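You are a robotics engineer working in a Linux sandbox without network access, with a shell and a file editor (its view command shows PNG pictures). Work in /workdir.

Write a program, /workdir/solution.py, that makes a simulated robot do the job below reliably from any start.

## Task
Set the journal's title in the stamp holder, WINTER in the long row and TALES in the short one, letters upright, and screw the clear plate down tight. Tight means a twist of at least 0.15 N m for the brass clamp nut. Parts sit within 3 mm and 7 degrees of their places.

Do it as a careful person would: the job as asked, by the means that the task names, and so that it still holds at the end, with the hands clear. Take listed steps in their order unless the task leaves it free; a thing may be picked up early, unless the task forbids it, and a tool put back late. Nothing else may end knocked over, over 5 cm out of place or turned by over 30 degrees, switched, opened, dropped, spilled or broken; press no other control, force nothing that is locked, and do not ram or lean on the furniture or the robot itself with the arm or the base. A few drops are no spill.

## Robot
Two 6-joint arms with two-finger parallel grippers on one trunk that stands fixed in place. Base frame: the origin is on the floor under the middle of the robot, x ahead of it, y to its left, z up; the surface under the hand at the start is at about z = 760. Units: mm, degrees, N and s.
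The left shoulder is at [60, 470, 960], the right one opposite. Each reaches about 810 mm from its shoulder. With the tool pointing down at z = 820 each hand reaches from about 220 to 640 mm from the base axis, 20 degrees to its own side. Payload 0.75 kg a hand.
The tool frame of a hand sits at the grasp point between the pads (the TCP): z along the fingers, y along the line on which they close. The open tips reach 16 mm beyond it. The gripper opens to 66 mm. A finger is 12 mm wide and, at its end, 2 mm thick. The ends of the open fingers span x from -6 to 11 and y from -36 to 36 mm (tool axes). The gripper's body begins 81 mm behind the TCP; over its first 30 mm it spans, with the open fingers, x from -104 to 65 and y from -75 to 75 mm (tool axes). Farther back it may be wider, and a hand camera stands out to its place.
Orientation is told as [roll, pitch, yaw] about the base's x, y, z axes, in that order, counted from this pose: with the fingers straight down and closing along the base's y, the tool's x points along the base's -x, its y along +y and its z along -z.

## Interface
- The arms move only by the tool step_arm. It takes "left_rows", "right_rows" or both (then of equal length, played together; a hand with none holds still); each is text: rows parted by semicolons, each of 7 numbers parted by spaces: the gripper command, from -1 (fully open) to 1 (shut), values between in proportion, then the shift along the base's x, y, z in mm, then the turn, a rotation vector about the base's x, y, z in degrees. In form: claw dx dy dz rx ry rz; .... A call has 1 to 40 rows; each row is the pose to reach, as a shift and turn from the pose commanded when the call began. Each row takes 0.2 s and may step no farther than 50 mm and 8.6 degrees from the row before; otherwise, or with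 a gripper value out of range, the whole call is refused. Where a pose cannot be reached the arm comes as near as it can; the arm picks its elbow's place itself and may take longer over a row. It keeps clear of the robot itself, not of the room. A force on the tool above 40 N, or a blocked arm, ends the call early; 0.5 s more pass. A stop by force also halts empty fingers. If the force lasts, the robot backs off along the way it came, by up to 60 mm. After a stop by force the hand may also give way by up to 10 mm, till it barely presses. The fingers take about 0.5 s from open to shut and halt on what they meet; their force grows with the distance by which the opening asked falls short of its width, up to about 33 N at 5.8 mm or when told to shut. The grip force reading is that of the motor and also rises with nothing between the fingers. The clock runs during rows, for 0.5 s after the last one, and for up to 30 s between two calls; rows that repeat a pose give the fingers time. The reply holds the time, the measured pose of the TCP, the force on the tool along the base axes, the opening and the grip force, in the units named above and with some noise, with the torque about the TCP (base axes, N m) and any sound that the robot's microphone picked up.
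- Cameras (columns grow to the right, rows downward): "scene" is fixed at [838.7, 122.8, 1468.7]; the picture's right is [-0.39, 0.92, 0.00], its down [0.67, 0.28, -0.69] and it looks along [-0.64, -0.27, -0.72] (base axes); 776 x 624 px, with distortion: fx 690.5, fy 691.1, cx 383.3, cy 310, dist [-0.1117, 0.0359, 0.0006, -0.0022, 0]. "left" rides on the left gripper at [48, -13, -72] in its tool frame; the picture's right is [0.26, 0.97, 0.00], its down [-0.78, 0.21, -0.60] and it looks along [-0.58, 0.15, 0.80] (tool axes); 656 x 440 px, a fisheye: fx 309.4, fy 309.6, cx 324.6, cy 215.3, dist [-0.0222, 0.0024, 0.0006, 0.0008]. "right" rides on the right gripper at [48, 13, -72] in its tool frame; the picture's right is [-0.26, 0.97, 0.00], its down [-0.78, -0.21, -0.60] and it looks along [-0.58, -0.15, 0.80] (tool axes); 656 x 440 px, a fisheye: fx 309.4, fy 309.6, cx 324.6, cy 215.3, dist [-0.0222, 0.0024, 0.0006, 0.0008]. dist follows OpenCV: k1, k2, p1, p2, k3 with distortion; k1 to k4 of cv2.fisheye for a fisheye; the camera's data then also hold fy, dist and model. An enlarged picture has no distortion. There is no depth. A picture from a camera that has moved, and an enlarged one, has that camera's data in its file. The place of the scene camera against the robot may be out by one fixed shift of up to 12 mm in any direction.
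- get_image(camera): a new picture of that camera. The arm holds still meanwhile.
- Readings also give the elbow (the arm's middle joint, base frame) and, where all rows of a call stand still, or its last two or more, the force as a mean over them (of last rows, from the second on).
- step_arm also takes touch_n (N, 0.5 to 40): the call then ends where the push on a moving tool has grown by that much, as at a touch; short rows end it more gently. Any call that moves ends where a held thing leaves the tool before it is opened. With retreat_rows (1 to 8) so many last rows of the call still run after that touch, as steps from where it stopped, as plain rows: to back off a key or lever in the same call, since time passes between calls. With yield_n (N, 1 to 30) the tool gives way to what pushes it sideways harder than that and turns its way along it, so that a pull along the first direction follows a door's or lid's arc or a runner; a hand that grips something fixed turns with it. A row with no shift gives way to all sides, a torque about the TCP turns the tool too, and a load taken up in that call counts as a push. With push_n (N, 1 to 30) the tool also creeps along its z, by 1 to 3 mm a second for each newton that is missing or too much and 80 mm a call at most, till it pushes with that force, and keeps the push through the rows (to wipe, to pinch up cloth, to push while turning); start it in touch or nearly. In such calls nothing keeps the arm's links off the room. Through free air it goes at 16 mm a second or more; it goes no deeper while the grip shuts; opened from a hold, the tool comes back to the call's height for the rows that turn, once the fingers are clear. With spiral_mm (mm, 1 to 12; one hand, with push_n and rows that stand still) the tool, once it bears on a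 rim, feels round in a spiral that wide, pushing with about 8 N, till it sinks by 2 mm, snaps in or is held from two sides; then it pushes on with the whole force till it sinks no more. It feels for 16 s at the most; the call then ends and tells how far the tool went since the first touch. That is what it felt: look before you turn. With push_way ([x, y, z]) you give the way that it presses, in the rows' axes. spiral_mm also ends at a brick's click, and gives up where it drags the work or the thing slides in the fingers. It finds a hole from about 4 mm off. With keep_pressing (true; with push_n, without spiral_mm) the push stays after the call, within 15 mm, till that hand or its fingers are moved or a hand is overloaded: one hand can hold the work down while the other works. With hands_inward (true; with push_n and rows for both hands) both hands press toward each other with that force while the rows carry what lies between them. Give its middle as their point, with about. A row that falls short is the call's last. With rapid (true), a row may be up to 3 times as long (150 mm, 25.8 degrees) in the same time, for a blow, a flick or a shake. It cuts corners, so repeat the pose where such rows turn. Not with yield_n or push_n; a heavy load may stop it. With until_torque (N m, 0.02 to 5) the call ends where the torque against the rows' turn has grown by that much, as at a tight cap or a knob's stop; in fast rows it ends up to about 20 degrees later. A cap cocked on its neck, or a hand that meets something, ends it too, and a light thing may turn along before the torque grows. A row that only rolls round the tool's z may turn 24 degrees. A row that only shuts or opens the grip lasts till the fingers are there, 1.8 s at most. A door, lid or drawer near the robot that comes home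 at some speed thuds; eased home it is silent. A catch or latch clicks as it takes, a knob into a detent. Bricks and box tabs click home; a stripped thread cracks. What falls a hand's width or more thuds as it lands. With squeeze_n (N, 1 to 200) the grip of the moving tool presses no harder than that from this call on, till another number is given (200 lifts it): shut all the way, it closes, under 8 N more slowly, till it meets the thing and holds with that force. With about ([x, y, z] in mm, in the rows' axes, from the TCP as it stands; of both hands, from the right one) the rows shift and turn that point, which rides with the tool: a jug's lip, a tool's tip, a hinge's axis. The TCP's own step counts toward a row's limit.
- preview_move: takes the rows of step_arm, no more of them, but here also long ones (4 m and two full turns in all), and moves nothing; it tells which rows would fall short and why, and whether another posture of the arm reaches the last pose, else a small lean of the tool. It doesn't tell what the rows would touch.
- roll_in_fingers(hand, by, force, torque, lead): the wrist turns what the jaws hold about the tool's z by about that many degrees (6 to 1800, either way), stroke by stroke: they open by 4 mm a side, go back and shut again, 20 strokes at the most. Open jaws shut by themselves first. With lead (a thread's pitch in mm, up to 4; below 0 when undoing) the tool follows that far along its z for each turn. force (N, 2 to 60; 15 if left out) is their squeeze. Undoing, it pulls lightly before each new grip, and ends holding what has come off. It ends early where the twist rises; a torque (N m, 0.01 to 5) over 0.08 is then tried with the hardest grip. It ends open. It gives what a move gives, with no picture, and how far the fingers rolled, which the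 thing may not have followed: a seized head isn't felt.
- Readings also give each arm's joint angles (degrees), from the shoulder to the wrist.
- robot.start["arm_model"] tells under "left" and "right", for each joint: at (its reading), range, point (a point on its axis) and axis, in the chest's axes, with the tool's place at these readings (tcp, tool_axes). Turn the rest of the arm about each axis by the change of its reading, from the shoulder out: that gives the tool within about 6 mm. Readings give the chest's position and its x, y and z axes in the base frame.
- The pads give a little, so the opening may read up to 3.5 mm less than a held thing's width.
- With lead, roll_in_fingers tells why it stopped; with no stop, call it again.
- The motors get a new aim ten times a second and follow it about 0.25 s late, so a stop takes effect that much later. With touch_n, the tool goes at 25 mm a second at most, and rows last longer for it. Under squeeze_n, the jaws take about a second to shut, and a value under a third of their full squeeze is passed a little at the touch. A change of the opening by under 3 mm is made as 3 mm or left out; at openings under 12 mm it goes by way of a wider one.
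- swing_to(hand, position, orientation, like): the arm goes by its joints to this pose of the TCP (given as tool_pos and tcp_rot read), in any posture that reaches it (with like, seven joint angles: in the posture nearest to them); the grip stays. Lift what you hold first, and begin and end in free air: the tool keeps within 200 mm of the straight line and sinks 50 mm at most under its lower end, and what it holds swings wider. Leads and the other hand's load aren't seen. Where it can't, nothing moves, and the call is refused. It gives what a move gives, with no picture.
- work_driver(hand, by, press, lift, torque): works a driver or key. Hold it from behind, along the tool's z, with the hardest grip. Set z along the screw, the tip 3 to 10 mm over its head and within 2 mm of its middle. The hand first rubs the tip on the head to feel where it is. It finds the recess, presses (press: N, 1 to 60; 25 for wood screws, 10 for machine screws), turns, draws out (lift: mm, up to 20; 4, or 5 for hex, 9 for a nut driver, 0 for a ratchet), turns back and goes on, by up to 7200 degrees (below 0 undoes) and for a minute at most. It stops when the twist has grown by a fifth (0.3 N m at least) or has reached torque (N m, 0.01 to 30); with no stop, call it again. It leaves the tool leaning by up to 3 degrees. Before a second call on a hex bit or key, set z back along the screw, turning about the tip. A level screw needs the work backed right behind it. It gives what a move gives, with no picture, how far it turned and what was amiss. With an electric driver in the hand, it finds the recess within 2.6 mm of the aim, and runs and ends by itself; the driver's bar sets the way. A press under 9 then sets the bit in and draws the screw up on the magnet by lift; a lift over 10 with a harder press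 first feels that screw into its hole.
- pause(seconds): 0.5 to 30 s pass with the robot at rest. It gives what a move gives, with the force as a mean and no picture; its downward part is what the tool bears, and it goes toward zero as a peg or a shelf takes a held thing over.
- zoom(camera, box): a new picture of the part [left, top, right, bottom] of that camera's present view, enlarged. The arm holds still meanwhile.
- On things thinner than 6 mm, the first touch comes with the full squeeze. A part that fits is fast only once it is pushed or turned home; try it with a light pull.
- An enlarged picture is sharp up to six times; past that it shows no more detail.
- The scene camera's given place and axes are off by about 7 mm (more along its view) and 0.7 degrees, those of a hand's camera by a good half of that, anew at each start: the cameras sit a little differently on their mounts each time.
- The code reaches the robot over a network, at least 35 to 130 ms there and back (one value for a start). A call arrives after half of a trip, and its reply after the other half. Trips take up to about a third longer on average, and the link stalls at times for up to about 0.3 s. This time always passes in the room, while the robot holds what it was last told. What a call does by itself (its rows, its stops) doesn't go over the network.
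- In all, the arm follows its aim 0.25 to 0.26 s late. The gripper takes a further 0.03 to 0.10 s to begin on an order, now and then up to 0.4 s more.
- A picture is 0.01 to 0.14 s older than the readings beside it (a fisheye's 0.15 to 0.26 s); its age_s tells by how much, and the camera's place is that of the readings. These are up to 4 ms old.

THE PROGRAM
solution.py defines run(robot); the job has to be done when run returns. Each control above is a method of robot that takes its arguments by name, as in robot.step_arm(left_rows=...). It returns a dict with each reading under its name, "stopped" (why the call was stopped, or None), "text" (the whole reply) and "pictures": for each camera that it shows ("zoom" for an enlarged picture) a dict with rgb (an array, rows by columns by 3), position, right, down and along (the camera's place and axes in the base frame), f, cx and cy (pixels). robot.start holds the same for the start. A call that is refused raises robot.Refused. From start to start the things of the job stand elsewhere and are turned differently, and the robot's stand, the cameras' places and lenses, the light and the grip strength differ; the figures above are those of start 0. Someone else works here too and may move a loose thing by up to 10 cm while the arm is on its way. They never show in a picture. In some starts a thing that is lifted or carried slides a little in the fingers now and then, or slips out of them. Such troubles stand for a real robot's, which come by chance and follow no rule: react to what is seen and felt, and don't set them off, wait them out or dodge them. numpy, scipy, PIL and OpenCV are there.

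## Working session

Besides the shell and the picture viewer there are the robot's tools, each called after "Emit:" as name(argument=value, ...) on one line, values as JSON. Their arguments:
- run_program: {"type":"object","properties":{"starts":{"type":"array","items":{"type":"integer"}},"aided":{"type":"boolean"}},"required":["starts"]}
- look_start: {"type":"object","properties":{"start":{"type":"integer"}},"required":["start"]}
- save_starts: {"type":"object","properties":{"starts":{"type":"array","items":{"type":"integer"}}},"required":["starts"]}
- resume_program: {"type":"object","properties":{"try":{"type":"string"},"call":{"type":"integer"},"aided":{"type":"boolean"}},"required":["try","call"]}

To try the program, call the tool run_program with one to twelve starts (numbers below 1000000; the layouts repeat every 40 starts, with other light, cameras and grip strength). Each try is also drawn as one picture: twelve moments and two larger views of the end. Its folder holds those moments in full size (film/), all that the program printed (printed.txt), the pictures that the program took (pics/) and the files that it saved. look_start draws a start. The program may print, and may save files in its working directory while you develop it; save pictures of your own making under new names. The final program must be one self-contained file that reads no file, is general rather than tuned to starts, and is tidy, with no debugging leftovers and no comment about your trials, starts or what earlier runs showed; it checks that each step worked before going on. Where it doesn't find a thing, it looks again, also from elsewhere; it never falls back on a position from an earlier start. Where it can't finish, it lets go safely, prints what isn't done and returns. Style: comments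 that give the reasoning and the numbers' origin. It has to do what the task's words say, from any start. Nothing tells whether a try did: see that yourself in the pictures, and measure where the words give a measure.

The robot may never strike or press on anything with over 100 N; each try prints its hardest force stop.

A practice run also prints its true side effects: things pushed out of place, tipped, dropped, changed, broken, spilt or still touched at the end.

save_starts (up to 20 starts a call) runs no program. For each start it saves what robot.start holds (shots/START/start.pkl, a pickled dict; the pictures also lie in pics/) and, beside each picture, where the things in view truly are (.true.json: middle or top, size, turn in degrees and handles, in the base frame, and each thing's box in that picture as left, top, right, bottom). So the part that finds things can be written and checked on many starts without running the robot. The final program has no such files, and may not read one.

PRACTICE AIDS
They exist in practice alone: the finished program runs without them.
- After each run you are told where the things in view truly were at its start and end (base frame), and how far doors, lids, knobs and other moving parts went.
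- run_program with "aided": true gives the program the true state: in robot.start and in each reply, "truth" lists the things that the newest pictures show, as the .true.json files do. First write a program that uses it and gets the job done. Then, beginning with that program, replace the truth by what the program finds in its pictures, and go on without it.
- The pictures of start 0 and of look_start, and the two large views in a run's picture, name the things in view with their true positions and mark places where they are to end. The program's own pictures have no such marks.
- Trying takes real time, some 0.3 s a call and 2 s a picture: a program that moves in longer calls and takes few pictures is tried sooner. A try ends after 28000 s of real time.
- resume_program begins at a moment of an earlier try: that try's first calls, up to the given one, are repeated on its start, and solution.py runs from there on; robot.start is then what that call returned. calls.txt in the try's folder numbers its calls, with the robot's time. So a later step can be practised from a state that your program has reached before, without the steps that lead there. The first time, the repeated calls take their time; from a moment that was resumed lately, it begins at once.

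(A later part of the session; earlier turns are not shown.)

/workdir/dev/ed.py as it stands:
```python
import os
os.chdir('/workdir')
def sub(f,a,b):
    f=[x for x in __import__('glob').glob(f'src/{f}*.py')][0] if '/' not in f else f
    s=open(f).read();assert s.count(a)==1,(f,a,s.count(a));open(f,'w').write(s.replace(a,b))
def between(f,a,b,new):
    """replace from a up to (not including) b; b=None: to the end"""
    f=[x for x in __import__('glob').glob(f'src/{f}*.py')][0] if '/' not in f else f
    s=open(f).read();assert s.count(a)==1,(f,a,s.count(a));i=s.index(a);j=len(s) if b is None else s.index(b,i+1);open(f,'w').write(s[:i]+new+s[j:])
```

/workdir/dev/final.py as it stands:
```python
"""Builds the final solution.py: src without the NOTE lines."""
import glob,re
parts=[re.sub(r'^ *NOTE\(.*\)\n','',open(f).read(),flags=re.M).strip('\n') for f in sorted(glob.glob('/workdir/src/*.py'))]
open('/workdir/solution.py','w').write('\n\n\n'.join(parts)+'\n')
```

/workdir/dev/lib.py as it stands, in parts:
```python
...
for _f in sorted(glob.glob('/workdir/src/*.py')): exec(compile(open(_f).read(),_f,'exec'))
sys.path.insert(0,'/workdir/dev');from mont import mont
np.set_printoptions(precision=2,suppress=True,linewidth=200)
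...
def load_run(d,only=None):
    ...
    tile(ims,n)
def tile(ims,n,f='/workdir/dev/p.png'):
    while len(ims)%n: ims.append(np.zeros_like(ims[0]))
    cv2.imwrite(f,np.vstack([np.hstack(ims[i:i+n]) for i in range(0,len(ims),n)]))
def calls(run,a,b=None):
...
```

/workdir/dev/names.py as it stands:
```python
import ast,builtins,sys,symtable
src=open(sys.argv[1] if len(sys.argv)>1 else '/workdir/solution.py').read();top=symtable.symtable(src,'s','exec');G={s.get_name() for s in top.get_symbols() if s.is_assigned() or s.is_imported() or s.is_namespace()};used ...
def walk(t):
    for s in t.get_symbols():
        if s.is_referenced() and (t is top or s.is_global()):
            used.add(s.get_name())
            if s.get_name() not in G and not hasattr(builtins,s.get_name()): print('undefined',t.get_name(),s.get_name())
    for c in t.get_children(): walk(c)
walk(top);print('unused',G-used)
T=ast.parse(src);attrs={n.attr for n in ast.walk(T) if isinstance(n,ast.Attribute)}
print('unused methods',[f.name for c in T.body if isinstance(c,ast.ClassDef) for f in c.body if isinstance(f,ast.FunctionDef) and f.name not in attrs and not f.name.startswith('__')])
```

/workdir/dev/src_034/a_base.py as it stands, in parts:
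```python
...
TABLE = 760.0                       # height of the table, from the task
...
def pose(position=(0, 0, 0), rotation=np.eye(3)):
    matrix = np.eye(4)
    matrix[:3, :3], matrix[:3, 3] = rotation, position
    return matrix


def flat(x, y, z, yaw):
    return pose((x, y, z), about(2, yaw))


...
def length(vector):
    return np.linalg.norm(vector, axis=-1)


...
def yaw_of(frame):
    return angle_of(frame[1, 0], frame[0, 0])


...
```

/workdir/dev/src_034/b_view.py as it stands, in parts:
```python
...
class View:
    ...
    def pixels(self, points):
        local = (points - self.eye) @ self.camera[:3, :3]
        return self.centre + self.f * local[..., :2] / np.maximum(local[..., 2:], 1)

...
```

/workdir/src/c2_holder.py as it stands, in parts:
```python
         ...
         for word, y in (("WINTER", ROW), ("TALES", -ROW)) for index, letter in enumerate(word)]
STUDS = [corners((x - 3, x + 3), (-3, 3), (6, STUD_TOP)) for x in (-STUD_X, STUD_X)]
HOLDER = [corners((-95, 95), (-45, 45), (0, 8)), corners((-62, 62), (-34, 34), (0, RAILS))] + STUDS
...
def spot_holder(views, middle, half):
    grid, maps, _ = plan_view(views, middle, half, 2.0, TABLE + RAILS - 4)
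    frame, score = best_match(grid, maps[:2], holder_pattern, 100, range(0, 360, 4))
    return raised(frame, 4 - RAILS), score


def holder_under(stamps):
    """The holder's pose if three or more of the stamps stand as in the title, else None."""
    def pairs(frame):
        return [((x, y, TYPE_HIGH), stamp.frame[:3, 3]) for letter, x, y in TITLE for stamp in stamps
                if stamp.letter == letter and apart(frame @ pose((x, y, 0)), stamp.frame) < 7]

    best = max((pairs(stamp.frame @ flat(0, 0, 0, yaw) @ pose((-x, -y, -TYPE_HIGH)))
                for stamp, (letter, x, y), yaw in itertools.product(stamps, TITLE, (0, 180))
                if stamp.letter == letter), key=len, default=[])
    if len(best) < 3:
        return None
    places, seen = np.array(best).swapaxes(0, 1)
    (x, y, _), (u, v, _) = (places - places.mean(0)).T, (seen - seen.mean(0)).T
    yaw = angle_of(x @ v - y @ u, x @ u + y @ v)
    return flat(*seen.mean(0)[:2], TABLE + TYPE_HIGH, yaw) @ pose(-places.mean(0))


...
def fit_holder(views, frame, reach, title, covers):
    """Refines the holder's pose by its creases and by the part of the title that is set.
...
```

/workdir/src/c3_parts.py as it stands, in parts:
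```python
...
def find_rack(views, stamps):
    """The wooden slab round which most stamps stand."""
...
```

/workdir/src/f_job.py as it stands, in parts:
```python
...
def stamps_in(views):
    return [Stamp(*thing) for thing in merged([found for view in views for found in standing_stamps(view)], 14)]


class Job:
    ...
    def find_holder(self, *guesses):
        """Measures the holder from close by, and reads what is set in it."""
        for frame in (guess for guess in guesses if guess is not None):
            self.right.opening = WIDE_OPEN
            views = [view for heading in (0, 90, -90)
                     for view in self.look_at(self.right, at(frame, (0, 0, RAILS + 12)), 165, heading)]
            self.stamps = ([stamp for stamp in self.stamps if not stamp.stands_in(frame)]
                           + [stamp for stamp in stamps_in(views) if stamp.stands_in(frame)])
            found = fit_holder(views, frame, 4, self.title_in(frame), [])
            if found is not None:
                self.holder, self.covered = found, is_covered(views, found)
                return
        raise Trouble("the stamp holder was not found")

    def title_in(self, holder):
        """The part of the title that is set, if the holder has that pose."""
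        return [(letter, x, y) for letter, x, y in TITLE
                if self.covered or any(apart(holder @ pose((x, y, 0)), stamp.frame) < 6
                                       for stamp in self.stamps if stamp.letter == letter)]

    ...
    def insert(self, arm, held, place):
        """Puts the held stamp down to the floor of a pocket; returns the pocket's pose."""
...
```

```bash
cd /workdir/dev; cat > /tmp/ed2.py <<'EOF'
import sys; sys.path.insert(0,'/workdir/dev')
from ed import *
sub('c2','''STUDS = [corners''','''BY_CHANCE = 3                       # so many stamps of a row of the rack have the title's spacing
STUDS = [corners''')
sub('c2','''    """The holder's pose if three or more of the stamps stand as in the title, else None."""''','''    """The holder's pose if more of the stamps stand as in the title than may by chance, else None."""''')
sub('c2','''    if len(best) < 3:''','''    if len(best) <= BY_CHANCE:''')
sub('f_','''            found = fit_holder(views, frame, 4, self.title_in(frame), [])
''','''            title = self.title_in(frame)
            found = fit_holder(views, frame, 4, title if len(title) > BY_CHANCE else [], [])
''')
EOF
python3 /tmp/ed2.py; cat > t_hr.py <<'EOF'
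from lib import *
import lib
out=[]
def N(*a):
    if a[0]=='holder': out.append(a[1])
lib.NOTE=N
for run in ('034_start161','034_start171','034_start172','034_start178'):
    D,A,V=load_run(run,lambda i,p:'scan' in p['extra']['who'] and i<24)
    st=stamps_in(V);rack=find_rack(V,[s.frame for s in st])
    near=sorted(V,key=lambda v:length(v.pixels(rack[None,:3,3])[0]-328)+0.0)[:3]
    out.clear()
    for yaw in (0,90):
        for x,y in((0,0),(17,0),(0,5),(0,28),(0,-28),(17,41),(0,-64)):
            f=flat(*rack[:2,3],TABLE,yaw_of(rack)+yaw)@pose((x,y,0))
            fit_holder(near,f,4,[],[])
    print(run,np.round(out,3)*100)
    # how distinct is the holder in the plan view
    sp,sc=spot_holder(V,(430,-170),230);sr,scr=spot_holder(V,rack[:2,3],60);print(' spotted',sp[:2,3],round(sc,2),'rack',round(scr,2))
EOF
python3 t_hr.py
```

```text
034_start161 [2.2 2.2 2.2 3.2 2.8 2.4 3.1 2.6 2.5 2.6 2.9 2.3 2.  2. ]
 spotted [ 442. -138.] 0.86 rack 0.61
034_start171 [2.4 2.6 2.4 3.3 2.7 2.6 2.4 2.5 2.2 2.6 2.9 2.8 2.1 2.7]
 spotted [ 442. -138.] 0.85 rack 0.58
034_start172 [2.  2.  2.2 3.1 2.9 2.2 2.8 2.9 2.2 2.5 2.5 2.5 2.  2.6]
 spotted [ 438. -140.] 0.86 rack 0.59
034_start178 [2.2 2.4 1.6 2.8 2.9 2.3 2.7 2.3 2.1 2.2 2.7 2.9 2.6 2.7]
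 spotted [ 436. -236.] 0.86 rack 0.59
```

```bash
cd /workdir/dev; python3 final.py; python3 names.py; cd ..
```

```text
unused {'run', 'label_picture', 'PITCH'}
unused methods []
```

Emit:
run_program(starts=[272,268,273,276,240,243,247,250,261,264,275,278])

```text
start 272: the program ran to its end; ended at 1723 s after 967 calls; force stops 0; side effects: none; picture: runs/036_start272/film.png
truly, at the start (base frame, mm): letter a stamp middle [409.0, 59.0, 787.0], turned -90.0 degrees; letter e stamp middle [410.0, -9.0, 787.0], turned -90.0 degrees; letter e stamp middle [485.0, -38.0, 781.0], turned 10.0 degrees; letter i stamp middle [363.0, 59.0, 787.0], turned -90.0 degrees; letter l stamp middle [318.0, -9.0, 787.0], turned 86.0 degrees; letter n stamp middle [364.0, -9.0, 787.0], turned -90.0 degrees; letter r stamp middle [317.0, 59.0, 787.0], turned -90.0 degrees; letter s stamp middle [318.0, 25.0, 787.0], turned -90.0 degrees; letter t stamp middle [447.0, 73.0, 781.0], turned 129.0 degrees; letter t stamp middle [318.0, -43.0, 787.0], turned -90.0 degrees; letter w stamp middle [318.0, -77.0, 787.0], turned -90.0 degrees; clear clamp plate middle [382.0, -477.0, 779.0], turned -93.0 degrees; brass clamp nut middle [318.0, -439.0, 775.0], turned -93.0 degrees; brass clamp nut middle [315.0, -509.0, 775.0], turned -93.0 degrees; letter d stamp middle [410.0, 25.0, 787.0], turned -90.0 degrees; letter o stamp middle [364.0, -43.0, 787.0], turned -90.0 degrees
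truly, at the end (base frame, mm): letter a stamp middle [425.0, -225.0, 789.0], turned -91.0 degrees; letter e stamp middle [424.0, -260.0, 789.0], turned -91.0 degrees; letter e stamp middle [460.0, -269.0, 789.0], turned -90.0 degrees; letter i stamp middle [461.0, -217.0, 789.0], turned -91.0 degrees; letter l stamp middle [425.0, -243.0, 789.0], turned -91.0 degrees; letter n stamp middle [461.0, -235.0, 789.0], turned -91.0 degrees; letter r stamp middle [460.0, -286.0, 789.0], turned -91.0 degrees; letter s stamp middle [425.0, -277.0, 789.0], turned -91.0 degrees; letter t stamp middle [425.0, -208.0, 789.0], turned -91.0 degrees; letter t stamp middle [461.0, -252.0, 789.0], turned -91.0 degrees; letter w stamp middle [461.0, -200.0, 789.0], turned -91.0 degrees; clear clamp plate middle [442.0, -243.0, 813.0], turned 89.0 degrees; brass clamp nut middle [442.0, -319.0, 823.0], turned -83.0 degrees; brass clamp nut middle [444.0, -167.0, 822.0], turned 90.0 degrees; small parts board middle [355.0, -476.0, 768.0], turned -93.0 degrees; stamp holder middle [443.0, -243.0, 793.0], turned -91.0 degrees
truly, parts that move: journal cover turns from 0 (shut) to 192 (open) degrees: -0 at the start, -0 to -0 on the way, -0 at the end; front leaf of the bethlehem card turns from 0 (shut) to 180 (open) degrees: -0 at the start, -0 to -0 on the way, -0 at the end
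The title is set and clamped.

start 268: the program ran to its end; ended at 2519 s after 1363 calls; force stops 0; side effects: none; picture: runs/036_start268/film.png
truly, at the start (base frame, mm): letter a stamp middle [516.0, 153.0, 787.0], turned -90.0 degrees; letter e stamp middle [547.0, 152.0, 781.0], turned 3.0 degrees; letter e stamp middle [594.0, 59.0, 781.0], turned -58.0 degrees; letter i stamp middle [470.0, 153.0, 787.0], turned -90.0 degrees; letter l stamp middle [470.0, 119.0, 787.0], turned -90.0 degrees; letter n stamp middle [556.0, 65.0, 781.0], turned 66.0 degrees; letter r stamp middle [424.0, 153.0, 787.0], turned -90.0 degrees; letter s stamp middle [424.0, 119.0, 787.0], turned -90.0 degrees; letter t stamp middle [424.0, 85.0, 787.0], turned -90.0 degrees; letter t stamp middle [424.0, 51.0, 787.0], turned -90.0 degrees; letter w stamp middle [424.0, 17.0, 787.0], turned -90.0 degrees; clear clamp plate middle [472.0, -368.0, 779.0], turned -90.0 degrees; brass clamp nut middle [404.0, -451.0, 775.0], turned 137.0 degrees; brass clamp nut middle [547.0, -408.0, 767.0], turned 116.0 degrees; letter o stamp middle [470.0, 51.0, 787.0], turned -90.0 degrees; letter p stamp middle [470.0, 17.0, 787.0], turned -90.0 degrees
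truly, at the end (base frame, mm): letter a stamp middle [490.0, -141.0, 789.0], turned -70.0 degrees; letter e stamp middle [502.0, -173.0, 789.0], turned -70.0 degrees; letter e stamp middle [539.0, -169.0, 789.0], turned -71.0 degrees; letter i stamp middle [521.0, -121.0, 789.0], turned -70.0 degrees; letter l stamp middle [496.0, -158.0, 789.0], turned -70.0 degrees; letter n stamp middle [527.0, -137.0, 789.0], turned -71.0 degrees; letter r stamp middle [544.0, -186.0, 789.0], turned -70.0 degrees; letter s stamp middle [507.0, -190.0, 789.0], turned -70.0 degrees; letter t stamp middle [533.0, -154.0, 789.0], turned -70.0 degrees; letter t stamp middle [484.0, -126.0, 789.0], turned -70.0 degrees; letter w stamp middle [516.0, -105.0, 789.0], turned -70.0 degrees; clear clamp plate middle [513.0, -151.0, 813.0], turned 110.0 degrees; brass clamp nut middle [539.0, -223.0, 823.0], turned 117.0 degrees; brass clamp nut middle [487.0, -80.0, 823.0], turned 159.0 degrees; small parts board middle [444.0, -368.0, 768.0], turned -90.0 degrees; stamp holder middle [513.0, -151.0, 793.0], turned -70.0 degrees
truly, parts that move: journal cover turns from 0 (shut) to 192 (open) degrees: -0 at the start, -0 to -0 on the way, -0 at the end
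The title is set and clamped.

start 273: the program ran to its end; ended at 3507 s after 1927 calls; force stops 0; side effects: none; picture: runs/036_start273/film.png
truly, at the start (base frame, mm): letter a stamp middle [416.0, 203.0, 787.0], turned -90.0 degrees; letter e stamp middle [469.0, 132.0, 781.0], turned -101.0 degrees; letter e stamp middle [461.0, 105.0, 781.0], turned 92.0 degrees; letter i stamp middle [370.0, 203.0, 787.0], turned -90.0 degrees; letter l stamp middle [446.0, 211.0, 781.0], turned 71.0 degrees; letter n stamp middle [370.0, 135.0, 787.0], turned -90.0 degrees; letter r stamp middle [324.0, 203.0, 787.0], turned -90.0 degrees; letter s stamp middle [324.0, 169.0, 787.0], turned -90.0 degrees; letter t stamp middle [500.0, 114.0, 781.0], turned -40.0 degrees; letter t stamp middle [324.0, 101.0, 787.0], turned -90.0 degrees; letter w stamp middle [349.0, -19.0, 781.0], turned -24.0 degrees; clear clamp plate middle [393.0, -320.0, 779.0], turned -88.0 degrees; brass clamp nut middle [474.0, -328.0, 767.0], turned -157.0 degrees; brass clamp nut middle [309.0, -307.0, 775.0], turned -31.0 degrees; stamp holder middle [440.0, -90.0, 793.0], turned -90.0 degrees; letter p stamp middle [370.0, 67.0, 787.0], turned -90.0 degrees
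truly, at the end (base frame, mm): letter a stamp middle [408.0, -77.0, 789.0], turned -84.0 degrees; letter e stamp middle [411.0, -112.0, 789.0], turned -84.0 degrees; letter e stamp middle [448.0, -116.0, 789.0], turned -84.0 degrees; letter i stamp middle [443.0, -65.0, 789.0], turned -84.0 degrees; letter l stamp middle [410.0, -94.0, 789.0], turned -84.0 degrees; letter n stamp middle [444.0, -83.0, 789.0], turned -84.0 degrees; letter r stamp middle [450.0, -133.0, 789.0], turned -84.0 degrees; letter s stamp middle [413.0, -129.0, 789.0], turned -84.0 degrees; letter t stamp middle [406.0, -60.0, 789.0], turned -84.0 degrees; letter t stamp middle [446.0, -100.0, 789.0], turned -84.0 degrees; letter w stamp middle [441.0, -48.0, 789.0], turned -84.0 degrees; clear clamp plate middle [427.0, -93.0, 813.0], turned 96.0 degrees; brass clamp nut middle [420.0, -17.0, 823.0], turned 121.0 degrees; brass clamp nut middle [435.0, -168.0, 823.0], turned 56.0 degrees; small parts board middle [365.0, -321.0, 768.0], turned -88.0 degrees; letter d stamp middle [416.0, 169.0, 787.0], turned -90.0 degrees
truly, parts that move: journal cover turns from 0 (shut) to 192 (open) degrees: -0 at the start, -0 to -0 on the way, -0 at the end; front leaf of the bethlehem card turns from 0 (shut) to 180 (open) degrees: -0 at the start, -0 to -0 on the way, -0 at the end; front leaf of the gold-bordered star card turns from 0 (shut) to 180 (open) degrees: -0 at the start, -0 to -0 on the way, -0 at the end
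Trouble: the right arm did not get there: stopped in row 5 (right hand): the held thing left the tool; the commanded pose is now the measured one.
The title is set and clamped.

start 276: the program ran to its end; ended at 2339 s after 1284 calls; force stops 0; side effects: none; picture: runs/036_start276/film.png
truly, at the start (base frame, mm): letter a stamp middle [446.0, 151.0, 781.0], turned -98.0 degrees; letter e stamp middle [416.0, 135.0, 787.0], turned -90.0 degrees; letter e stamp middle [470.0, 203.0, 781.0], turned -67.0 degrees; letter i stamp middle [370.0, 203.0, 787.0], turned -90.0 degrees; letter l stamp middle [370.0, 169.0, 787.0], turned -90.0 degrees; letter n stamp middle [488.0, 101.0, 781.0], turned 82.0 degrees; letter r stamp middle [324.0, 203.0, 787.0], turned -90.0 degrees; letter s stamp middle [324.0, 169.0, 787.0], turned -90.0 degrees; letter t stamp middle [324.0, 135.0, 787.0], turned -90.0 degrees; letter t stamp middle [324.0, 101.0, 787.0], turned -90.0 degrees; letter w stamp middle [324.0, 67.0, 787.0], turned -90.0 degrees; clear clamp plate middle [388.0, -325.0, 779.0], turned -90.0 degrees; brass clamp nut middle [322.0, -290.0, 775.0], turned -90.0 degrees; brass clamp nut middle [457.0, -285.0, 767.0], turned -2.0 degrees; stamp holder middle [440.0, -90.0, 793.0], turned -90.0 degrees; small parts board middle [360.0, -325.0, 768.0], turned -90.0 degrees
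truly, at the end (base frame, mm): letter a stamp middle [410.0, -80.0, 789.0], turned -85.0 degrees; letter e stamp middle [413.0, -114.0, 789.0], turned -85.0 degrees; letter e stamp middle [449.0, -119.0, 789.0], turned -86.0 degrees; letter i stamp middle [445.0, -68.0, 789.0], turned -85.0 degrees; letter l stamp middle [411.0, -97.0, 789.0], turned -85.0 degrees; letter n stamp middle [446.0, -85.0, 789.0], turned -85.0 degrees; letter r stamp middle [451.0, -137.0, 789.0], turned -85.0 degrees; letter s stamp middle [414.0, -131.0, 789.0], turned -85.0 degrees; letter t stamp middle [409.0, -62.0, 789.0], turned -84.0 degrees; letter t stamp middle [448.0, -102.0, 789.0], turned -85.0 degrees; letter w stamp middle [444.0, -51.0, 789.0], turned -85.0 degrees; clear clamp plate middle [429.0, -95.0, 813.0], turned 95.0 degrees; brass clamp nut middle [436.0, -171.0, 823.0], turned -130.0 degrees; brass clamp nut middle [423.0, -19.0, 822.0], turned -146.0 degrees; small parts board middle [360.0, -325.0, 768.0], turned -90.0 degrees; letter d stamp middle [416.0, 169.0, 787.0], turned -90.0 degrees
truly, parts that move: journal cover turns from 0 (shut) to 192 (open) degrees: -0 at the start, -0 to -0 on the way, -0 at the end; front leaf of the bethlehem card turns from 0 (shut) to 180 (open) degrees: -0 at the start, -0 to -0 on the way, -0 at the end
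The title is set and clamped.

start 240: the program ran to its end; ended at 2020 s after 1118 calls; force stops 0; side effects: none; picture: runs/036_start240/film.png
truly, at the start (base frame, mm): letter a stamp middle [446.0, 147.0, 781.0], turned -137.0 degrees; letter e stamp middle [487.0, 73.0, 781.0], turned 144.0 degrees; letter e stamp middle [416.0, 51.0, 787.0], turned -90.0 degrees; letter i stamp middle [370.0, 153.0, 787.0], turned -90.0 degrees; letter l stamp middle [448.0, 89.0, 767.0], turned 92.0 degrees; letter n stamp middle [370.0, 119.0, 787.0], turned -85.0 degrees; letter r stamp middle [324.0, 153.0, 787.0], turned -90.0 degrees; letter s stamp middle [324.0, 119.0, 787.0], turned -90.0 degrees; letter t stamp middle [324.0, 85.0, 787.0], turned -90.0 degrees; letter t stamp middle [324.0, 51.0, 787.0], turned -90.0 degrees; letter w stamp middle [324.0, 17.0, 787.0], turned -90.0 degrees; clear clamp plate middle [406.0, -358.0, 779.0], turned -86.0 degrees; brass clamp nut middle [325.0, -346.0, 775.0], turned -117.0 degrees; brass clamp nut middle [338.0, -418.0, 775.0], turned -139.0 degrees; letter d stamp middle [416.0, 119.0, 787.0], turned -90.0 degrees; letter o stamp middle [370.0, 51.0, 787.0], turned -90.0 degrees
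truly, at the end (base frame, mm): letter a stamp middle [425.0, -123.0, 789.0], turned -93.0 degrees; letter e stamp middle [423.0, -157.0, 789.0], turned -93.0 degrees; letter e stamp middle [459.0, -167.0, 789.0], turned -93.0 degrees; letter i stamp middle [461.0, -116.0, 789.0], turned -93.0 degrees; letter l stamp middle [424.0, -140.0, 789.0], turned -93.0 degrees; letter n stamp middle [460.0, -133.0, 789.0], turned -93.0 degrees; letter r stamp middle [459.0, -184.0, 789.0], turned -93.0 degrees; letter s stamp middle [422.0, -174.0, 789.0], turned -93.0 degrees; letter t stamp middle [426.0, -105.0, 789.0], turned -93.0 degrees; letter t stamp middle [460.0, -150.0, 789.0], turned -93.0 degrees; letter w stamp middle [462.0, -98.0, 789.0], turned -93.0 degrees; clear clamp plate middle [441.0, -140.0, 813.0], turned 87.0 degrees; brass clamp nut middle [439.0, -216.0, 823.0], turned -172.0 degrees; brass clamp nut middle [446.0, -64.0, 822.0], turned 56.0 degrees; small parts board middle [378.0, -360.0, 768.0], turned -86.0 degrees; letter d stamp middle [416.0, 119.0, 787.0], turned -90.0 degrees
truly, parts that move: journal cover turns from 0 (shut) to 192 (open) degrees: -0 at the start, -0 to -0 on the way, -0 at the end; front leaf of the bethlehem card turns from 0 (shut) to 180 (open) degrees: -0 at the start, -0 to -0 on the way, -0 at the end
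The title is set and clamped.

start 243: the program ran to its end; ended at 2483 s after 1313 calls; force stops 0; side effects: none; picture: runs/036_start243/film.png
truly, at the start (base frame, mm): letter a stamp middle [416.0, 53.0, 787.0], turned -90.0 degrees; letter e stamp middle [416.0, -15.0, 787.0], turned -90.0 degrees; letter e stamp middle [467.0, 56.0, 767.0], turned -72.0 degrees; letter i stamp middle [370.0, 53.0, 787.0], turned -90.0 degrees; letter l stamp middle [457.0, -39.0, 781.0], turned 142.0 degrees; letter n stamp middle [498.0, -48.0, 781.0], turned 28.0 degrees; letter r stamp middle [324.0, 53.0, 787.0], turned -90.0 degrees; letter s stamp middle [324.0, 19.0, 787.0], turned -90.0 degrees; letter t stamp middle [446.0, 3.0, 781.0], turned 20.0 degrees; letter t stamp middle [324.0, -49.0, 787.0], turned -90.0 degrees; letter w stamp middle [264.0, -38.0, 767.0], turned -144.0 degrees; clear clamp plate middle [380.0, -477.0, 779.0], turned -93.0 degrees; brass clamp nut middle [315.0, -439.0, 775.0], turned -93.0 degrees; brass clamp nut middle [475.0, -519.0, 767.0], turned 1.0 degrees; stamp holder middle [440.0, -240.0, 793.0], turned -90.0 degrees; letter o stamp middle [370.0, -49.0, 787.0], turned -90.0 degrees
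truly, at the end (base frame, mm): letter a stamp middle [422.0, -223.0, 789.0], turned -90.0 degrees; letter e stamp middle [459.0, -266.0, 789.0], turned -90.0 degrees; letter e stamp middle [423.0, -257.0, 789.0], turned -90.0 degrees; letter i stamp middle [459.0, -215.0, 789.0], turned -90.0 degrees; letter l stamp middle [422.0, -240.0, 789.0], turned -90.0 degrees; letter n stamp middle [459.0, -232.0, 789.0], turned -90.0 degrees; letter r stamp middle [458.0, -283.0, 789.0], turned -90.0 degrees; letter s stamp middle [423.0, -274.0, 789.0], turned -89.0 degrees; letter t stamp middle [423.0, -206.0, 789.0], turned -90.0 degrees; letter t stamp middle [459.0, -249.0, 789.0], turned -90.0 degrees; letter w stamp middle [459.0, -197.0, 789.0], turned -90.0 degrees; clear clamp plate middle [440.0, -239.0, 813.0], turned 89.0 degrees; brass clamp nut middle [441.0, -316.0, 824.0], turned -114.0 degrees; brass clamp nut middle [441.0, -164.0, 822.0], turned 164.0 degrees; small parts board middle [352.0, -475.0, 768.0], turned -93.0 degrees; stamp holder middle [441.0, -240.0, 793.0], turned -90.0 degrees
truly, parts that move: journal cover turns from 0 (shut) to 192 (open) degrees: -0 at the start, -0 to -0 on the way, -0 at the end; front leaf of the bethlehem card turns from 0 (shut) to 180 (open) degrees: -0 at the start, -0 to -0 on the way, -0 at the end
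Trouble: a stamp does not go into its pocket.
The title is set and clamped.

start 247: the program ran to its end; ended at 2094 s after 1122 calls; force stops 0; side effects: none; picture: runs/036_start247/film.png
truly, at the start (base frame, mm): letter a stamp middle [416.0, 153.0, 787.0], turned -90.0 degrees; letter e stamp middle [465.0, 119.0, 767.0], turned 180.0 degrees; letter e stamp middle [416.0, 51.0, 787.0], turned -90.0 degrees; letter i stamp middle [370.0, 153.0, 787.0], turned -90.0 degrees; letter l stamp middle [370.0, 119.0, 787.0], turned -90.0 degrees; letter n stamp middle [370.0, 85.0, 787.0], turned -90.0 degrees; letter r stamp middle [324.0, 153.0, 787.0], turned -90.0 degrees; letter s stamp middle [471.0, 54.0, 781.0], turned 67.0 degrees; letter t stamp middle [448.0, 178.0, 781.0], turned 12.0 degrees; letter t stamp middle [324.0, 51.0, 787.0], turned -90.0 degrees; letter w stamp middle [324.0, 17.0, 787.0], turned -90.0 degrees; clear clamp plate middle [374.0, -364.0, 779.0], turned -96.0 degrees; brass clamp nut middle [447.0, -400.0, 767.0], turned -168.0 degrees; brass clamp nut middle [317.0, -349.0, 775.0], turned -141.0 degrees; letter o stamp middle [370.0, 51.0, 787.0], turned -90.0 degrees; letter d stamp middle [416.0, 119.0, 787.0], turned -90.0 degrees
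truly, at the end (base frame, mm): letter a stamp middle [420.0, -123.0, 789.0], turned -90.0 degrees; letter e stamp middle [420.0, -157.0, 789.0], turned -91.0 degrees; letter e stamp middle [456.0, -166.0, 789.0], turned -90.0 degrees; letter i stamp middle [456.0, -114.0, 789.0], turned -90.0 degrees; letter l stamp middle [420.0, -140.0, 789.0], turned -90.0 degrees; letter n stamp middle [456.0, -131.0, 789.0], turned -90.0 degrees; letter r stamp middle [455.0, -183.0, 789.0], turned -90.0 degrees; letter s stamp middle [420.0, -174.0, 789.0], turned -90.0 degrees; letter t stamp middle [420.0, -106.0, 789.0], turned -90.0 degrees; letter t stamp middle [455.0, -148.0, 789.0], turned -90.0 degrees; letter w stamp middle [456.0, -97.0, 789.0], turned -90.0 degrees; clear clamp plate middle [439.0, -139.0, 813.0], turned -90.0 degrees; brass clamp nut middle [438.0, -64.0, 823.0], turned -118.0 degrees; brass clamp nut middle [437.0, -216.0, 822.0], turned -19.0 degrees; small parts board middle [346.0, -360.0, 768.0], turned -96.0 degrees; letter d stamp middle [416.0, 120.0, 787.0], turned -90.0 degrees
truly, parts that move: journal cover turns from 0 (shut) to 192 (open) degrees: -0 at the start, -0 to -0 on the way, -0 at the end; third journal page turns from 0 (shut) to 178 (open) degrees: -0 at the start, -0 to -0 on the way, -0 at the end; front leaf of the bethlehem card turns from 0 (shut) to 180 (open) degrees: -0 at the start, -0 to -0 on the way, -0 at the end
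The title is set and clamped.

start 250: the program ran to its end; ended at 2138 s after 1144 calls; force stops 0; side effects: none; picture: runs/036_start250/film.png
truly, at the start (base frame, mm): letter a stamp middle [406.0, 156.0, 787.0], turned -91.0 degrees; letter e stamp middle [405.0, 88.0, 787.0], turned -91.0 degrees; letter e stamp middle [493.0, 61.0, 781.0], turned -24.0 degrees; letter i stamp middle [360.0, 156.0, 787.0], turned -91.0 degrees; letter l stamp middle [360.0, 122.0, 787.0], turned -91.0 degrees; letter n stamp middle [450.0, 116.0, 781.0], turned 8.0 degrees; letter r stamp middle [453.0, 61.0, 767.0], turned -4.0 degrees; letter s stamp middle [314.0, 123.0, 787.0], turned -91.0 degrees; letter t stamp middle [481.0, 160.0, 781.0], turned -88.0 degrees; letter t stamp middle [313.0, 55.0, 787.0], turned -91.0 degrees; letter w stamp middle [312.0, 21.0, 787.0], turned -91.0 degrees; clear clamp plate middle [380.0, -351.0, 779.0], turned -90.0 degrees; brass clamp nut middle [309.0, -428.0, 775.0], turned 22.0 degrees; brass clamp nut middle [457.0, -386.0, 767.0], turned -23.0 degrees; stamp holder middle [440.0, -140.0, 793.0], turned -90.0 degrees; letter p stamp middle [358.0, 20.0, 787.0], turned -91.0 degrees
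truly, at the end (base frame, mm): letter a stamp middle [424.0, -122.0, 789.0], turned -92.0 degrees; letter e stamp middle [422.0, -157.0, 789.0], turned -92.0 degrees; letter e stamp middle [458.0, -167.0, 789.0], turned -92.0 degrees; letter i stamp middle [460.0, -116.0, 789.0], turned -92.0 degrees; letter l stamp middle [423.0, -140.0, 789.0], turned -92.0 degrees; letter n stamp middle [459.0, -132.0, 789.0], turned -92.0 degrees; letter r stamp middle [457.0, -184.0, 789.0], turned -92.0 degrees; letter s stamp middle [422.0, -174.0, 789.0], turned -92.0 degrees; letter t stamp middle [424.0, -105.0, 789.0], turned -92.0 degrees; letter t stamp middle [459.0, -150.0, 789.0], turned -92.0 degrees; letter w stamp middle [461.0, -98.0, 789.0], turned -92.0 degrees; clear clamp plate middle [440.0, -139.0, 813.0], turned 88.0 degrees; brass clamp nut middle [438.0, -216.0, 823.0], turned -32.0 degrees; brass clamp nut middle [444.0, -64.0, 822.0], turned -159.0 degrees; small parts board middle [352.0, -351.0, 768.0], turned -90.0 degrees; stamp holder middle [441.0, -140.0, 793.0], turned -92.0 degrees
truly, parts that move: journal cover turns from 0 (shut) to 192 (open) degrees: -0 at the start, -0 to -0 on the way, -0 at the end; third journal page turns from 0 (shut) to 178 (open) degrees: -0 at the start, -0 to -0 on the way, -0 at the end; front leaf of the bethlehem card turns from 0 (shut) to 180 (open) degrees: -0 at the start, -0 to -0 on the way, -0 at the end
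The title is set and clamped.

start 261: the program ran to its end; ended at 1960 s after 1040 calls; force stops 0; side effects: none; picture: runs/036_start261/film.png
truly, at the start (base frame, mm): letter a stamp middle [416.0, 53.0, 787.0], turned -90.0 degrees; letter e stamp middle [416.0, -15.0, 787.0], turned -90.0 degrees; letter e stamp middle [482.0, -45.0, 781.0], turned 0.0 degrees; letter i stamp middle [370.0, 53.0, 787.0], turned -90.0 degrees; letter l stamp middle [370.0, 19.0, 787.0], turned -90.0 degrees; letter n stamp middle [370.0, -15.0, 787.0], turned -90.0 degrees; letter r stamp middle [324.0, 53.0, 787.0], turned -90.0 degrees; letter s stamp middle [324.0, 19.0, 787.0], turned -90.0 degrees; letter t stamp middle [471.0, 46.0, 767.0], turned 81.0 degrees; letter t stamp middle [446.0, -12.0, 781.0], turned 15.0 degrees; letter w stamp middle [274.0, -11.0, 767.0], turned -28.0 degrees; clear clamp plate middle [374.0, -482.0, 779.0], turned -84.0 degrees; brass clamp nut middle [446.0, -441.0, 767.0], turned -68.0 degrees; brass clamp nut middle [316.0, -555.0, 775.0], turned 35.0 degrees; letter d stamp middle [416.0, 19.0, 787.0], turned -90.0 degrees; letter o stamp middle [370.0, -49.0, 787.0], turned -90.0 degrees
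truly, at the end (base frame, mm): letter a stamp middle [423.0, -223.0, 789.0], turned -90.0 degrees; letter e stamp middle [424.0, -257.0, 789.0], turned -90.0 degrees; letter e stamp middle [459.0, -266.0, 789.0], turned -90.0 degrees; letter i stamp middle [459.0, -214.0, 789.0], turned -90.0 degrees; letter l stamp middle [424.0, -240.0, 789.0], turned -90.0 degrees; letter n stamp middle [460.0, -231.0, 789.0], turned -90.0 degrees; letter r stamp middle [459.0, -283.0, 789.0], turned -90.0 degrees; letter s stamp middle [424.0, -274.0, 789.0], turned -90.0 degrees; letter t stamp middle [424.0, -206.0, 789.0], turned -90.0 degrees; letter t stamp middle [459.0, -249.0, 789.0], turned -90.0 degrees; letter w stamp middle [460.0, -197.0, 789.0], turned -90.0 degrees; clear clamp plate middle [442.0, -239.0, 813.0], turned 90.0 degrees; brass clamp nut middle [442.0, -164.0, 823.0], turned -121.0 degrees; brass clamp nut middle [441.0, -316.0, 823.0], turned 29.0 degrees; small parts board middle [346.0, -485.0, 768.0], turned -84.0 degrees; stamp holder middle [442.0, -240.0, 793.0], turned -90.0 degrees
truly, parts that move: journal cover turns from 0 (shut) to 192 (open) degrees: -0 at the start, -0 to -0 on the way, -0 at the end; front leaf of the bethlehem card turns from 0 (shut) to 180 (open) degrees: -0 at the start, -0 to -0 on the way, -0 at the end
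The title is set and clamped.

start 264: the program ran to its end; ended at 2014 s after 1097 calls; force stops 0; side effects: none; picture: runs/036_start264/film.png
truly, at the start (base frame, mm): letter a stamp middle [445.0, 149.0, 781.0], turned 99.0 degrees; letter e stamp middle [473.0, 80.0, 781.0], turned 155.0 degrees; letter e stamp middle [416.0, 51.0, 787.0], turned -90.0 degrees; letter i stamp middle [370.0, 153.0, 787.0], turned -90.0 degrees; letter l stamp middle [370.0, 119.0, 787.0], turned -90.0 degrees; letter n stamp middle [370.0, 85.0, 787.0], turned -90.0 degrees; letter r stamp middle [324.0, 153.0, 787.0], turned -90.0 degrees; letter s stamp middle [324.0, 119.0, 787.0], turned -90.0 degrees; letter t stamp middle [324.0, 85.0, 787.0], turned -90.0 degrees; letter t stamp middle [324.0, 51.0, 787.0], turned -90.0 degrees; letter w stamp middle [306.0, -40.0, 767.0], turned 78.0 degrees; clear clamp plate middle [388.0, -375.0, 779.0], turned -90.0 degrees; brass clamp nut middle [308.0, -333.0, 775.0], turned 141.0 degrees; brass clamp nut middle [316.0, -432.0, 775.0], turned -5.0 degrees; stamp holder middle [440.0, -140.0, 793.0], turned -90.0 degrees; letter p stamp middle [370.0, 17.0, 787.0], turned -90.0 degrees
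truly, at the end (base frame, mm): letter a stamp middle [422.0, -127.0, 789.0], turned -90.0 degrees; letter e stamp middle [422.0, -161.0, 789.0], turned -90.0 degrees; letter e stamp middle [458.0, -169.0, 789.0], turned -90.0 degrees; letter i stamp middle [458.0, -118.0, 789.0], turned -90.0 degrees; letter l stamp middle [421.0, -144.0, 789.0], turned -90.0 degrees; letter n stamp middle [458.0, -135.0, 789.0], turned -90.0 degrees; letter r stamp middle [458.0, -187.0, 789.0], turned -90.0 degrees; letter s stamp middle [422.0, -178.0, 789.0], turned -90.0 degrees; letter t stamp middle [422.0, -110.0, 789.0], turned -90.0 degrees; letter t stamp middle [458.0, -152.0, 789.0], turned -90.0 degrees; letter w stamp middle [458.0, -101.0, 789.0], turned -89.0 degrees; clear clamp plate middle [441.0, -143.0, 813.0], turned 90.0 degrees; brass clamp nut middle [440.0, -68.0, 823.0], turned -162.0 degrees; brass clamp nut middle [440.0, -220.0, 822.0], turned 105.0 degrees; small parts board middle [360.0, -375.0, 768.0], turned -90.0 degrees; pink journaling card middle [512.0, 495.0, 760.0], turned -93.0 degrees
truly, parts that move: journal cover turns from 0 (shut) to 192 (open) degrees: -0 at the start, -0 to -0 on the way, -0 at the end; third journal page turns from 0 (shut) to 178 (open) degrees: -0 at the start, -0 to -0 on the way, -0 at the end; front leaf of the bethlehem card turns from 0 (shut) to 180 (open) degrees: -0 at the start, -0 to -0 on the way, -0 at the end
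The title is set and clamped.

start 275: the program ran to its end; ended at 1952 s after 1080 calls; force stops 0; side effects: none; picture: runs/036_start275/film.png
truly, at the start (base frame, mm): letter a stamp middle [392.0, 105.0, 787.0], turned -91.0 degrees; letter e stamp middle [392.0, 37.0, 787.0], turned -91.0 degrees; letter e stamp middle [392.0, 3.0, 787.0], turned -91.0 degrees; letter i stamp middle [346.0, 105.0, 787.0], turned -91.0 degrees; letter l stamp middle [450.0, 49.0, 767.0], turned -80.0 degrees; letter n stamp middle [498.0, 9.0, 781.0], turned -92.0 degrees; letter r stamp middle [300.0, 106.0, 787.0], turned -91.0 degrees; letter s stamp middle [300.0, 72.0, 787.0], turned -91.0 degrees; letter t stamp middle [300.0, 38.0, 787.0], turned -91.0 degrees; letter t stamp middle [300.0, 4.0, 787.0], turned -91.0 degrees; letter w stamp middle [308.0, -61.0, 781.0], turned -92.0 degrees; clear clamp plate middle [388.0, -425.0, 779.0], turned -90.0 degrees; brass clamp nut middle [465.0, -484.0, 767.0], turned -100.0 degrees; brass clamp nut middle [318.0, -442.0, 775.0], turned 78.0 degrees; letter d stamp middle [392.0, 71.0, 787.0], turned -91.0 degrees; letter o stamp middle [346.0, 3.0, 787.0], turned -91.0 degrees
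truly, at the end (base frame, mm): letter a stamp middle [423.0, -173.0, 789.0], turned -92.0 degrees; letter e stamp middle [421.0, -207.0, 789.0], turned -92.0 degrees; letter e stamp middle [457.0, -217.0, 789.0], turned -92.0 degrees; letter i stamp middle [459.0, -165.0, 789.0], turned -92.0 degrees; letter l stamp middle [422.0, -190.0, 789.0], turned -92.0 degrees; letter n stamp middle [458.0, -183.0, 789.0], turned -92.0 degrees; letter r stamp middle [457.0, -234.0, 789.0], turned -92.0 degrees; letter s stamp middle [421.0, -224.0, 789.0], turned -92.0 degrees; letter t stamp middle [423.0, -156.0, 789.0], turned -92.0 degrees; letter t stamp middle [458.0, -200.0, 789.0], turned -92.0 degrees; letter w stamp middle [459.0, -148.0, 789.0], turned -92.0 degrees; clear clamp plate middle [439.0, -190.0, 813.0], turned 88.0 degrees; brass clamp nut middle [443.0, -115.0, 822.0], turned 94.0 degrees; brass clamp nut middle [438.0, -266.0, 823.0], turned 31.0 degrees; small parts board middle [360.0, -425.0, 768.0], turned -90.0 degrees; stamp holder middle [440.0, -191.0, 793.0], turned -92.0 degrees
truly, parts that move: journal cover turns from 0 (shut) to 192 (open) degrees: -0 at the start, -0 to -0 on the way, -0 at the end; front leaf of the bethlehem card turns from 0 (shut) to 180 (open) degrees: -0 at the start, -0 to -0 on the way, -0 at the end
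The title is set and clamped.

start 278: the program ran to its end; ended at 2330 s after 1263 calls; force stops 0; side effects: none; picture: runs/036_start278/film.png
truly, at the start (base frame, mm): letter a stamp middle [456.0, 111.0, 787.0], turned -88.0 degrees; letter e stamp middle [458.0, 43.0, 787.0], turned -88.0 degrees; letter e stamp middle [540.0, 32.0, 781.0], turned -142.0 degrees; letter i stamp middle [495.0, 51.0, 781.0], turned 74.0 degrees; letter l stamp middle [502.0, 127.0, 767.0], turned 122.0 degrees; letter n stamp middle [412.0, 41.0, 787.0], turned -88.0 degrees; letter r stamp middle [364.0, 107.0, 787.0], turned -88.0 degrees; letter s stamp middle [365.0, 73.0, 787.0], turned -88.0 degrees; letter t stamp middle [502.0, 19.0, 781.0], turned -46.0 degrees; letter t stamp middle [368.0, 5.0, 787.0], turned -88.0 degrees; letter w stamp middle [369.0, -29.0, 787.0], turned -88.0 degrees; clear clamp plate middle [438.0, -425.0, 779.0], turned -90.0 degrees; brass clamp nut middle [516.0, -398.0, 767.0], turned -52.0 degrees; brass clamp nut middle [358.0, -427.0, 775.0], turned -110.0 degrees; letter o stamp middle [414.0, 7.0, 787.0], turned -88.0 degrees; letter d stamp middle [457.0, 77.0, 787.0], turned -88.0 degrees
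truly, at the end (base frame, mm): letter a stamp middle [476.0, -173.0, 789.0], turned -93.0 degrees; letter e stamp middle [510.0, -218.0, 789.0], turned -93.0 degrees; letter e stamp middle [474.0, -208.0, 789.0], turned -93.0 degrees; letter i stamp middle [512.0, -166.0, 789.0], turned -93.0 degrees; letter l stamp middle [475.0, -190.0, 789.0], turned -93.0 degrees; letter n stamp middle [512.0, -184.0, 789.0], turned -93.0 degrees; letter r stamp middle [509.0, -235.0, 789.0], turned -93.0 degrees; letter s stamp middle [474.0, -225.0, 789.0], turned -93.0 degrees; letter t stamp middle [477.0, -156.0, 789.0], turned -93.0 degrees; letter t stamp middle [511.0, -201.0, 789.0], turned -93.0 degrees; letter w stamp middle [513.0, -149.0, 789.0], turned -93.0 degrees; clear clamp plate middle [493.0, -191.0, 813.0], turned 87.0 degrees; brass clamp nut middle [497.0, -115.0, 822.0], turned 148.0 degrees; brass clamp nut middle [490.0, -267.0, 823.0], turned -166.0 degrees; small parts board middle [410.0, -425.0, 768.0], turned -90.0 degrees; stamp holder middle [494.0, -191.0, 793.0], turned -93.0 degrees
truly, parts that move: journal cover turns from 0 (shut) to 192 (open) degrees: -0 at the start, -0 to -0 on the way, -0 at the end
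Trouble: a nut is not where it should be.
The title is set and clamped.
```

```bash
cd /workdir; cp solution.py dev/solution_036.py; grep -v "step_arm$\|pause$\|zoom$\|swing_to$" runs/036_start273/calls.txt | head; cat runs/036_start273/printed.txt; python3 - <<'EOF'
import re
for s in (273,243,278,276):
    L=[l.split() for l in open(f'/workdir/runs/036_start{s}/calls.txt')]
    t=[float(l[1]) for l in L]
    print(s,[(int(L[i][0]),round(t[i])) for i in range(1,len(L)) if t[i]-t[i-1]>14])
EOF
```

```text
Trouble: the right arm did not get there: stopped in row 5 (right hand): the held thing left the tool; the commanded pose is now the measured one.
The title is set and clamped.
273 [(74, 191)]
243 [(74, 195)]
278 [(74, 187)]
276 [(74, 189)]
```

View /workdir/runs/036_start273/film.png

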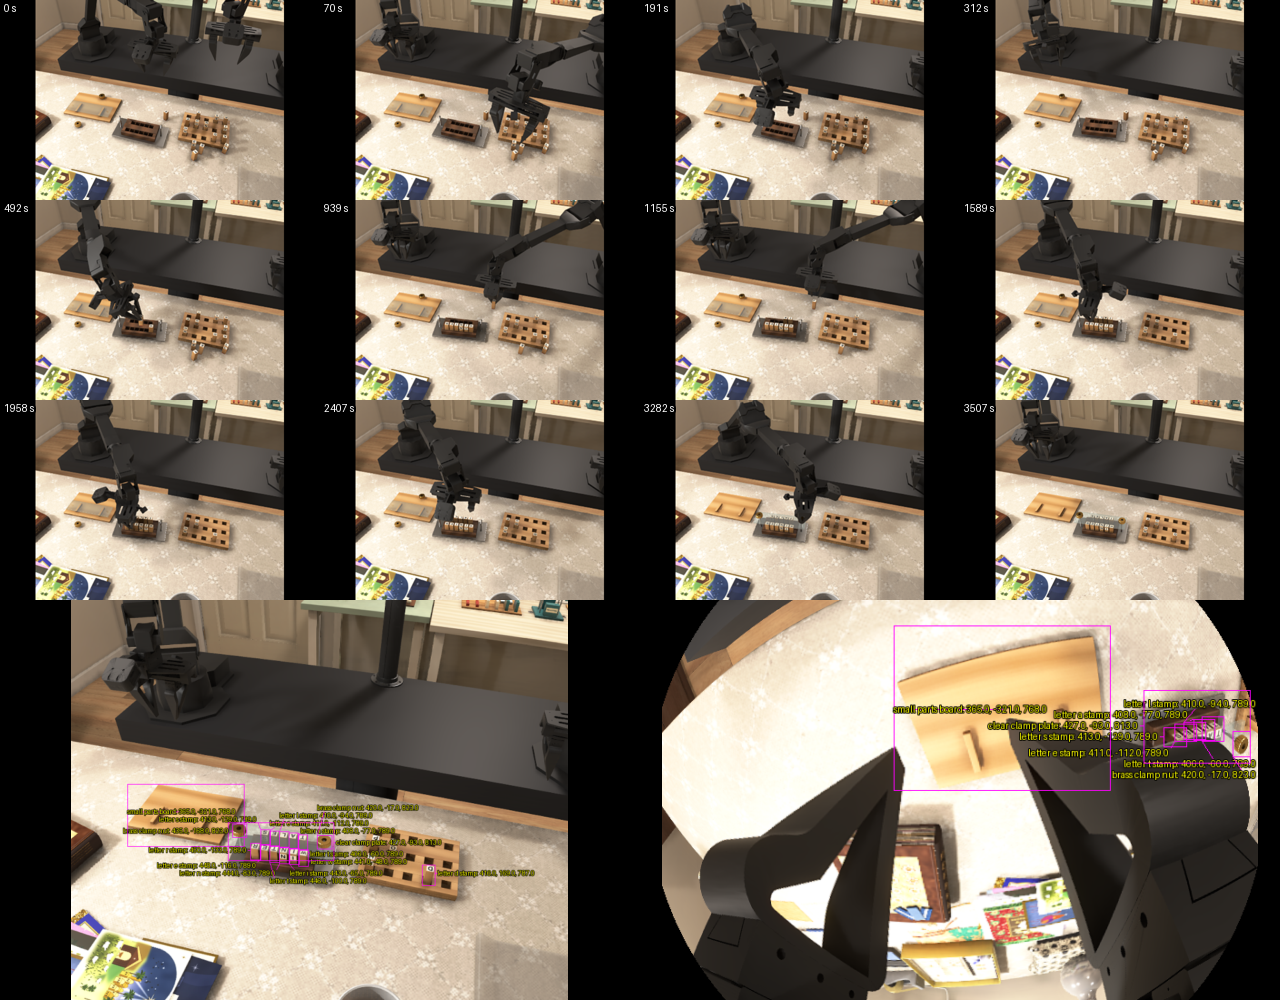

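```bash
cd /workdir/dev; cat > zs.py <<'EOF'
"""zs.py run t0 t1 [every] [n] [size]: montage of a run's zoom pictures between two times"""
import sys,glob,os,cv2,numpy as np
run=sys.argv[1];t0,t1=map(float,sys.argv[2:4]);ev,n,size=(list(map(int,sys.argv[4:]))+[1,6,210][len(sys.argv)-4:])
Z=[(int(l.split()[0]),float(l.split()[1])) for l in open(f'/workdir/runs/{run}/calls.txt') if l.split()[3]=='zoom']
F=sorted(glob.glob(f'/workdir/runs/{run}/pics/*zoom.png'),key=lambda f:int(os.path.basename(f).split('_')[0]));print(len(Z),len(F))
ims=[]
for (c,t),f in list(x for x in zip(Z,F) if t0<=x[0][1]<=t1)[::ev]:
    im=cv2.resize((255*(cv2.imread(f)/255)**.8).astype(np.uint8),(size,size),interpolation=cv2.INTER_AREA);cv2.putText(im,f'c{c} {t:.0f}s',(3,13),0,.45,(0,0,255),1);ims.append(im)
print(len(ims))
while len(ims)%n: ims.append(np.zeros_like(ims[0]))
cv2.imwrite('/workdir/dev/p.png',np.vstack([np.hstack(ims[i:i+n]) for i in range(0,len(ims),n)]))
EOF
python3 zs.py 036_start273 1480 2500 2 8 170
```

```text
249 249
40
```

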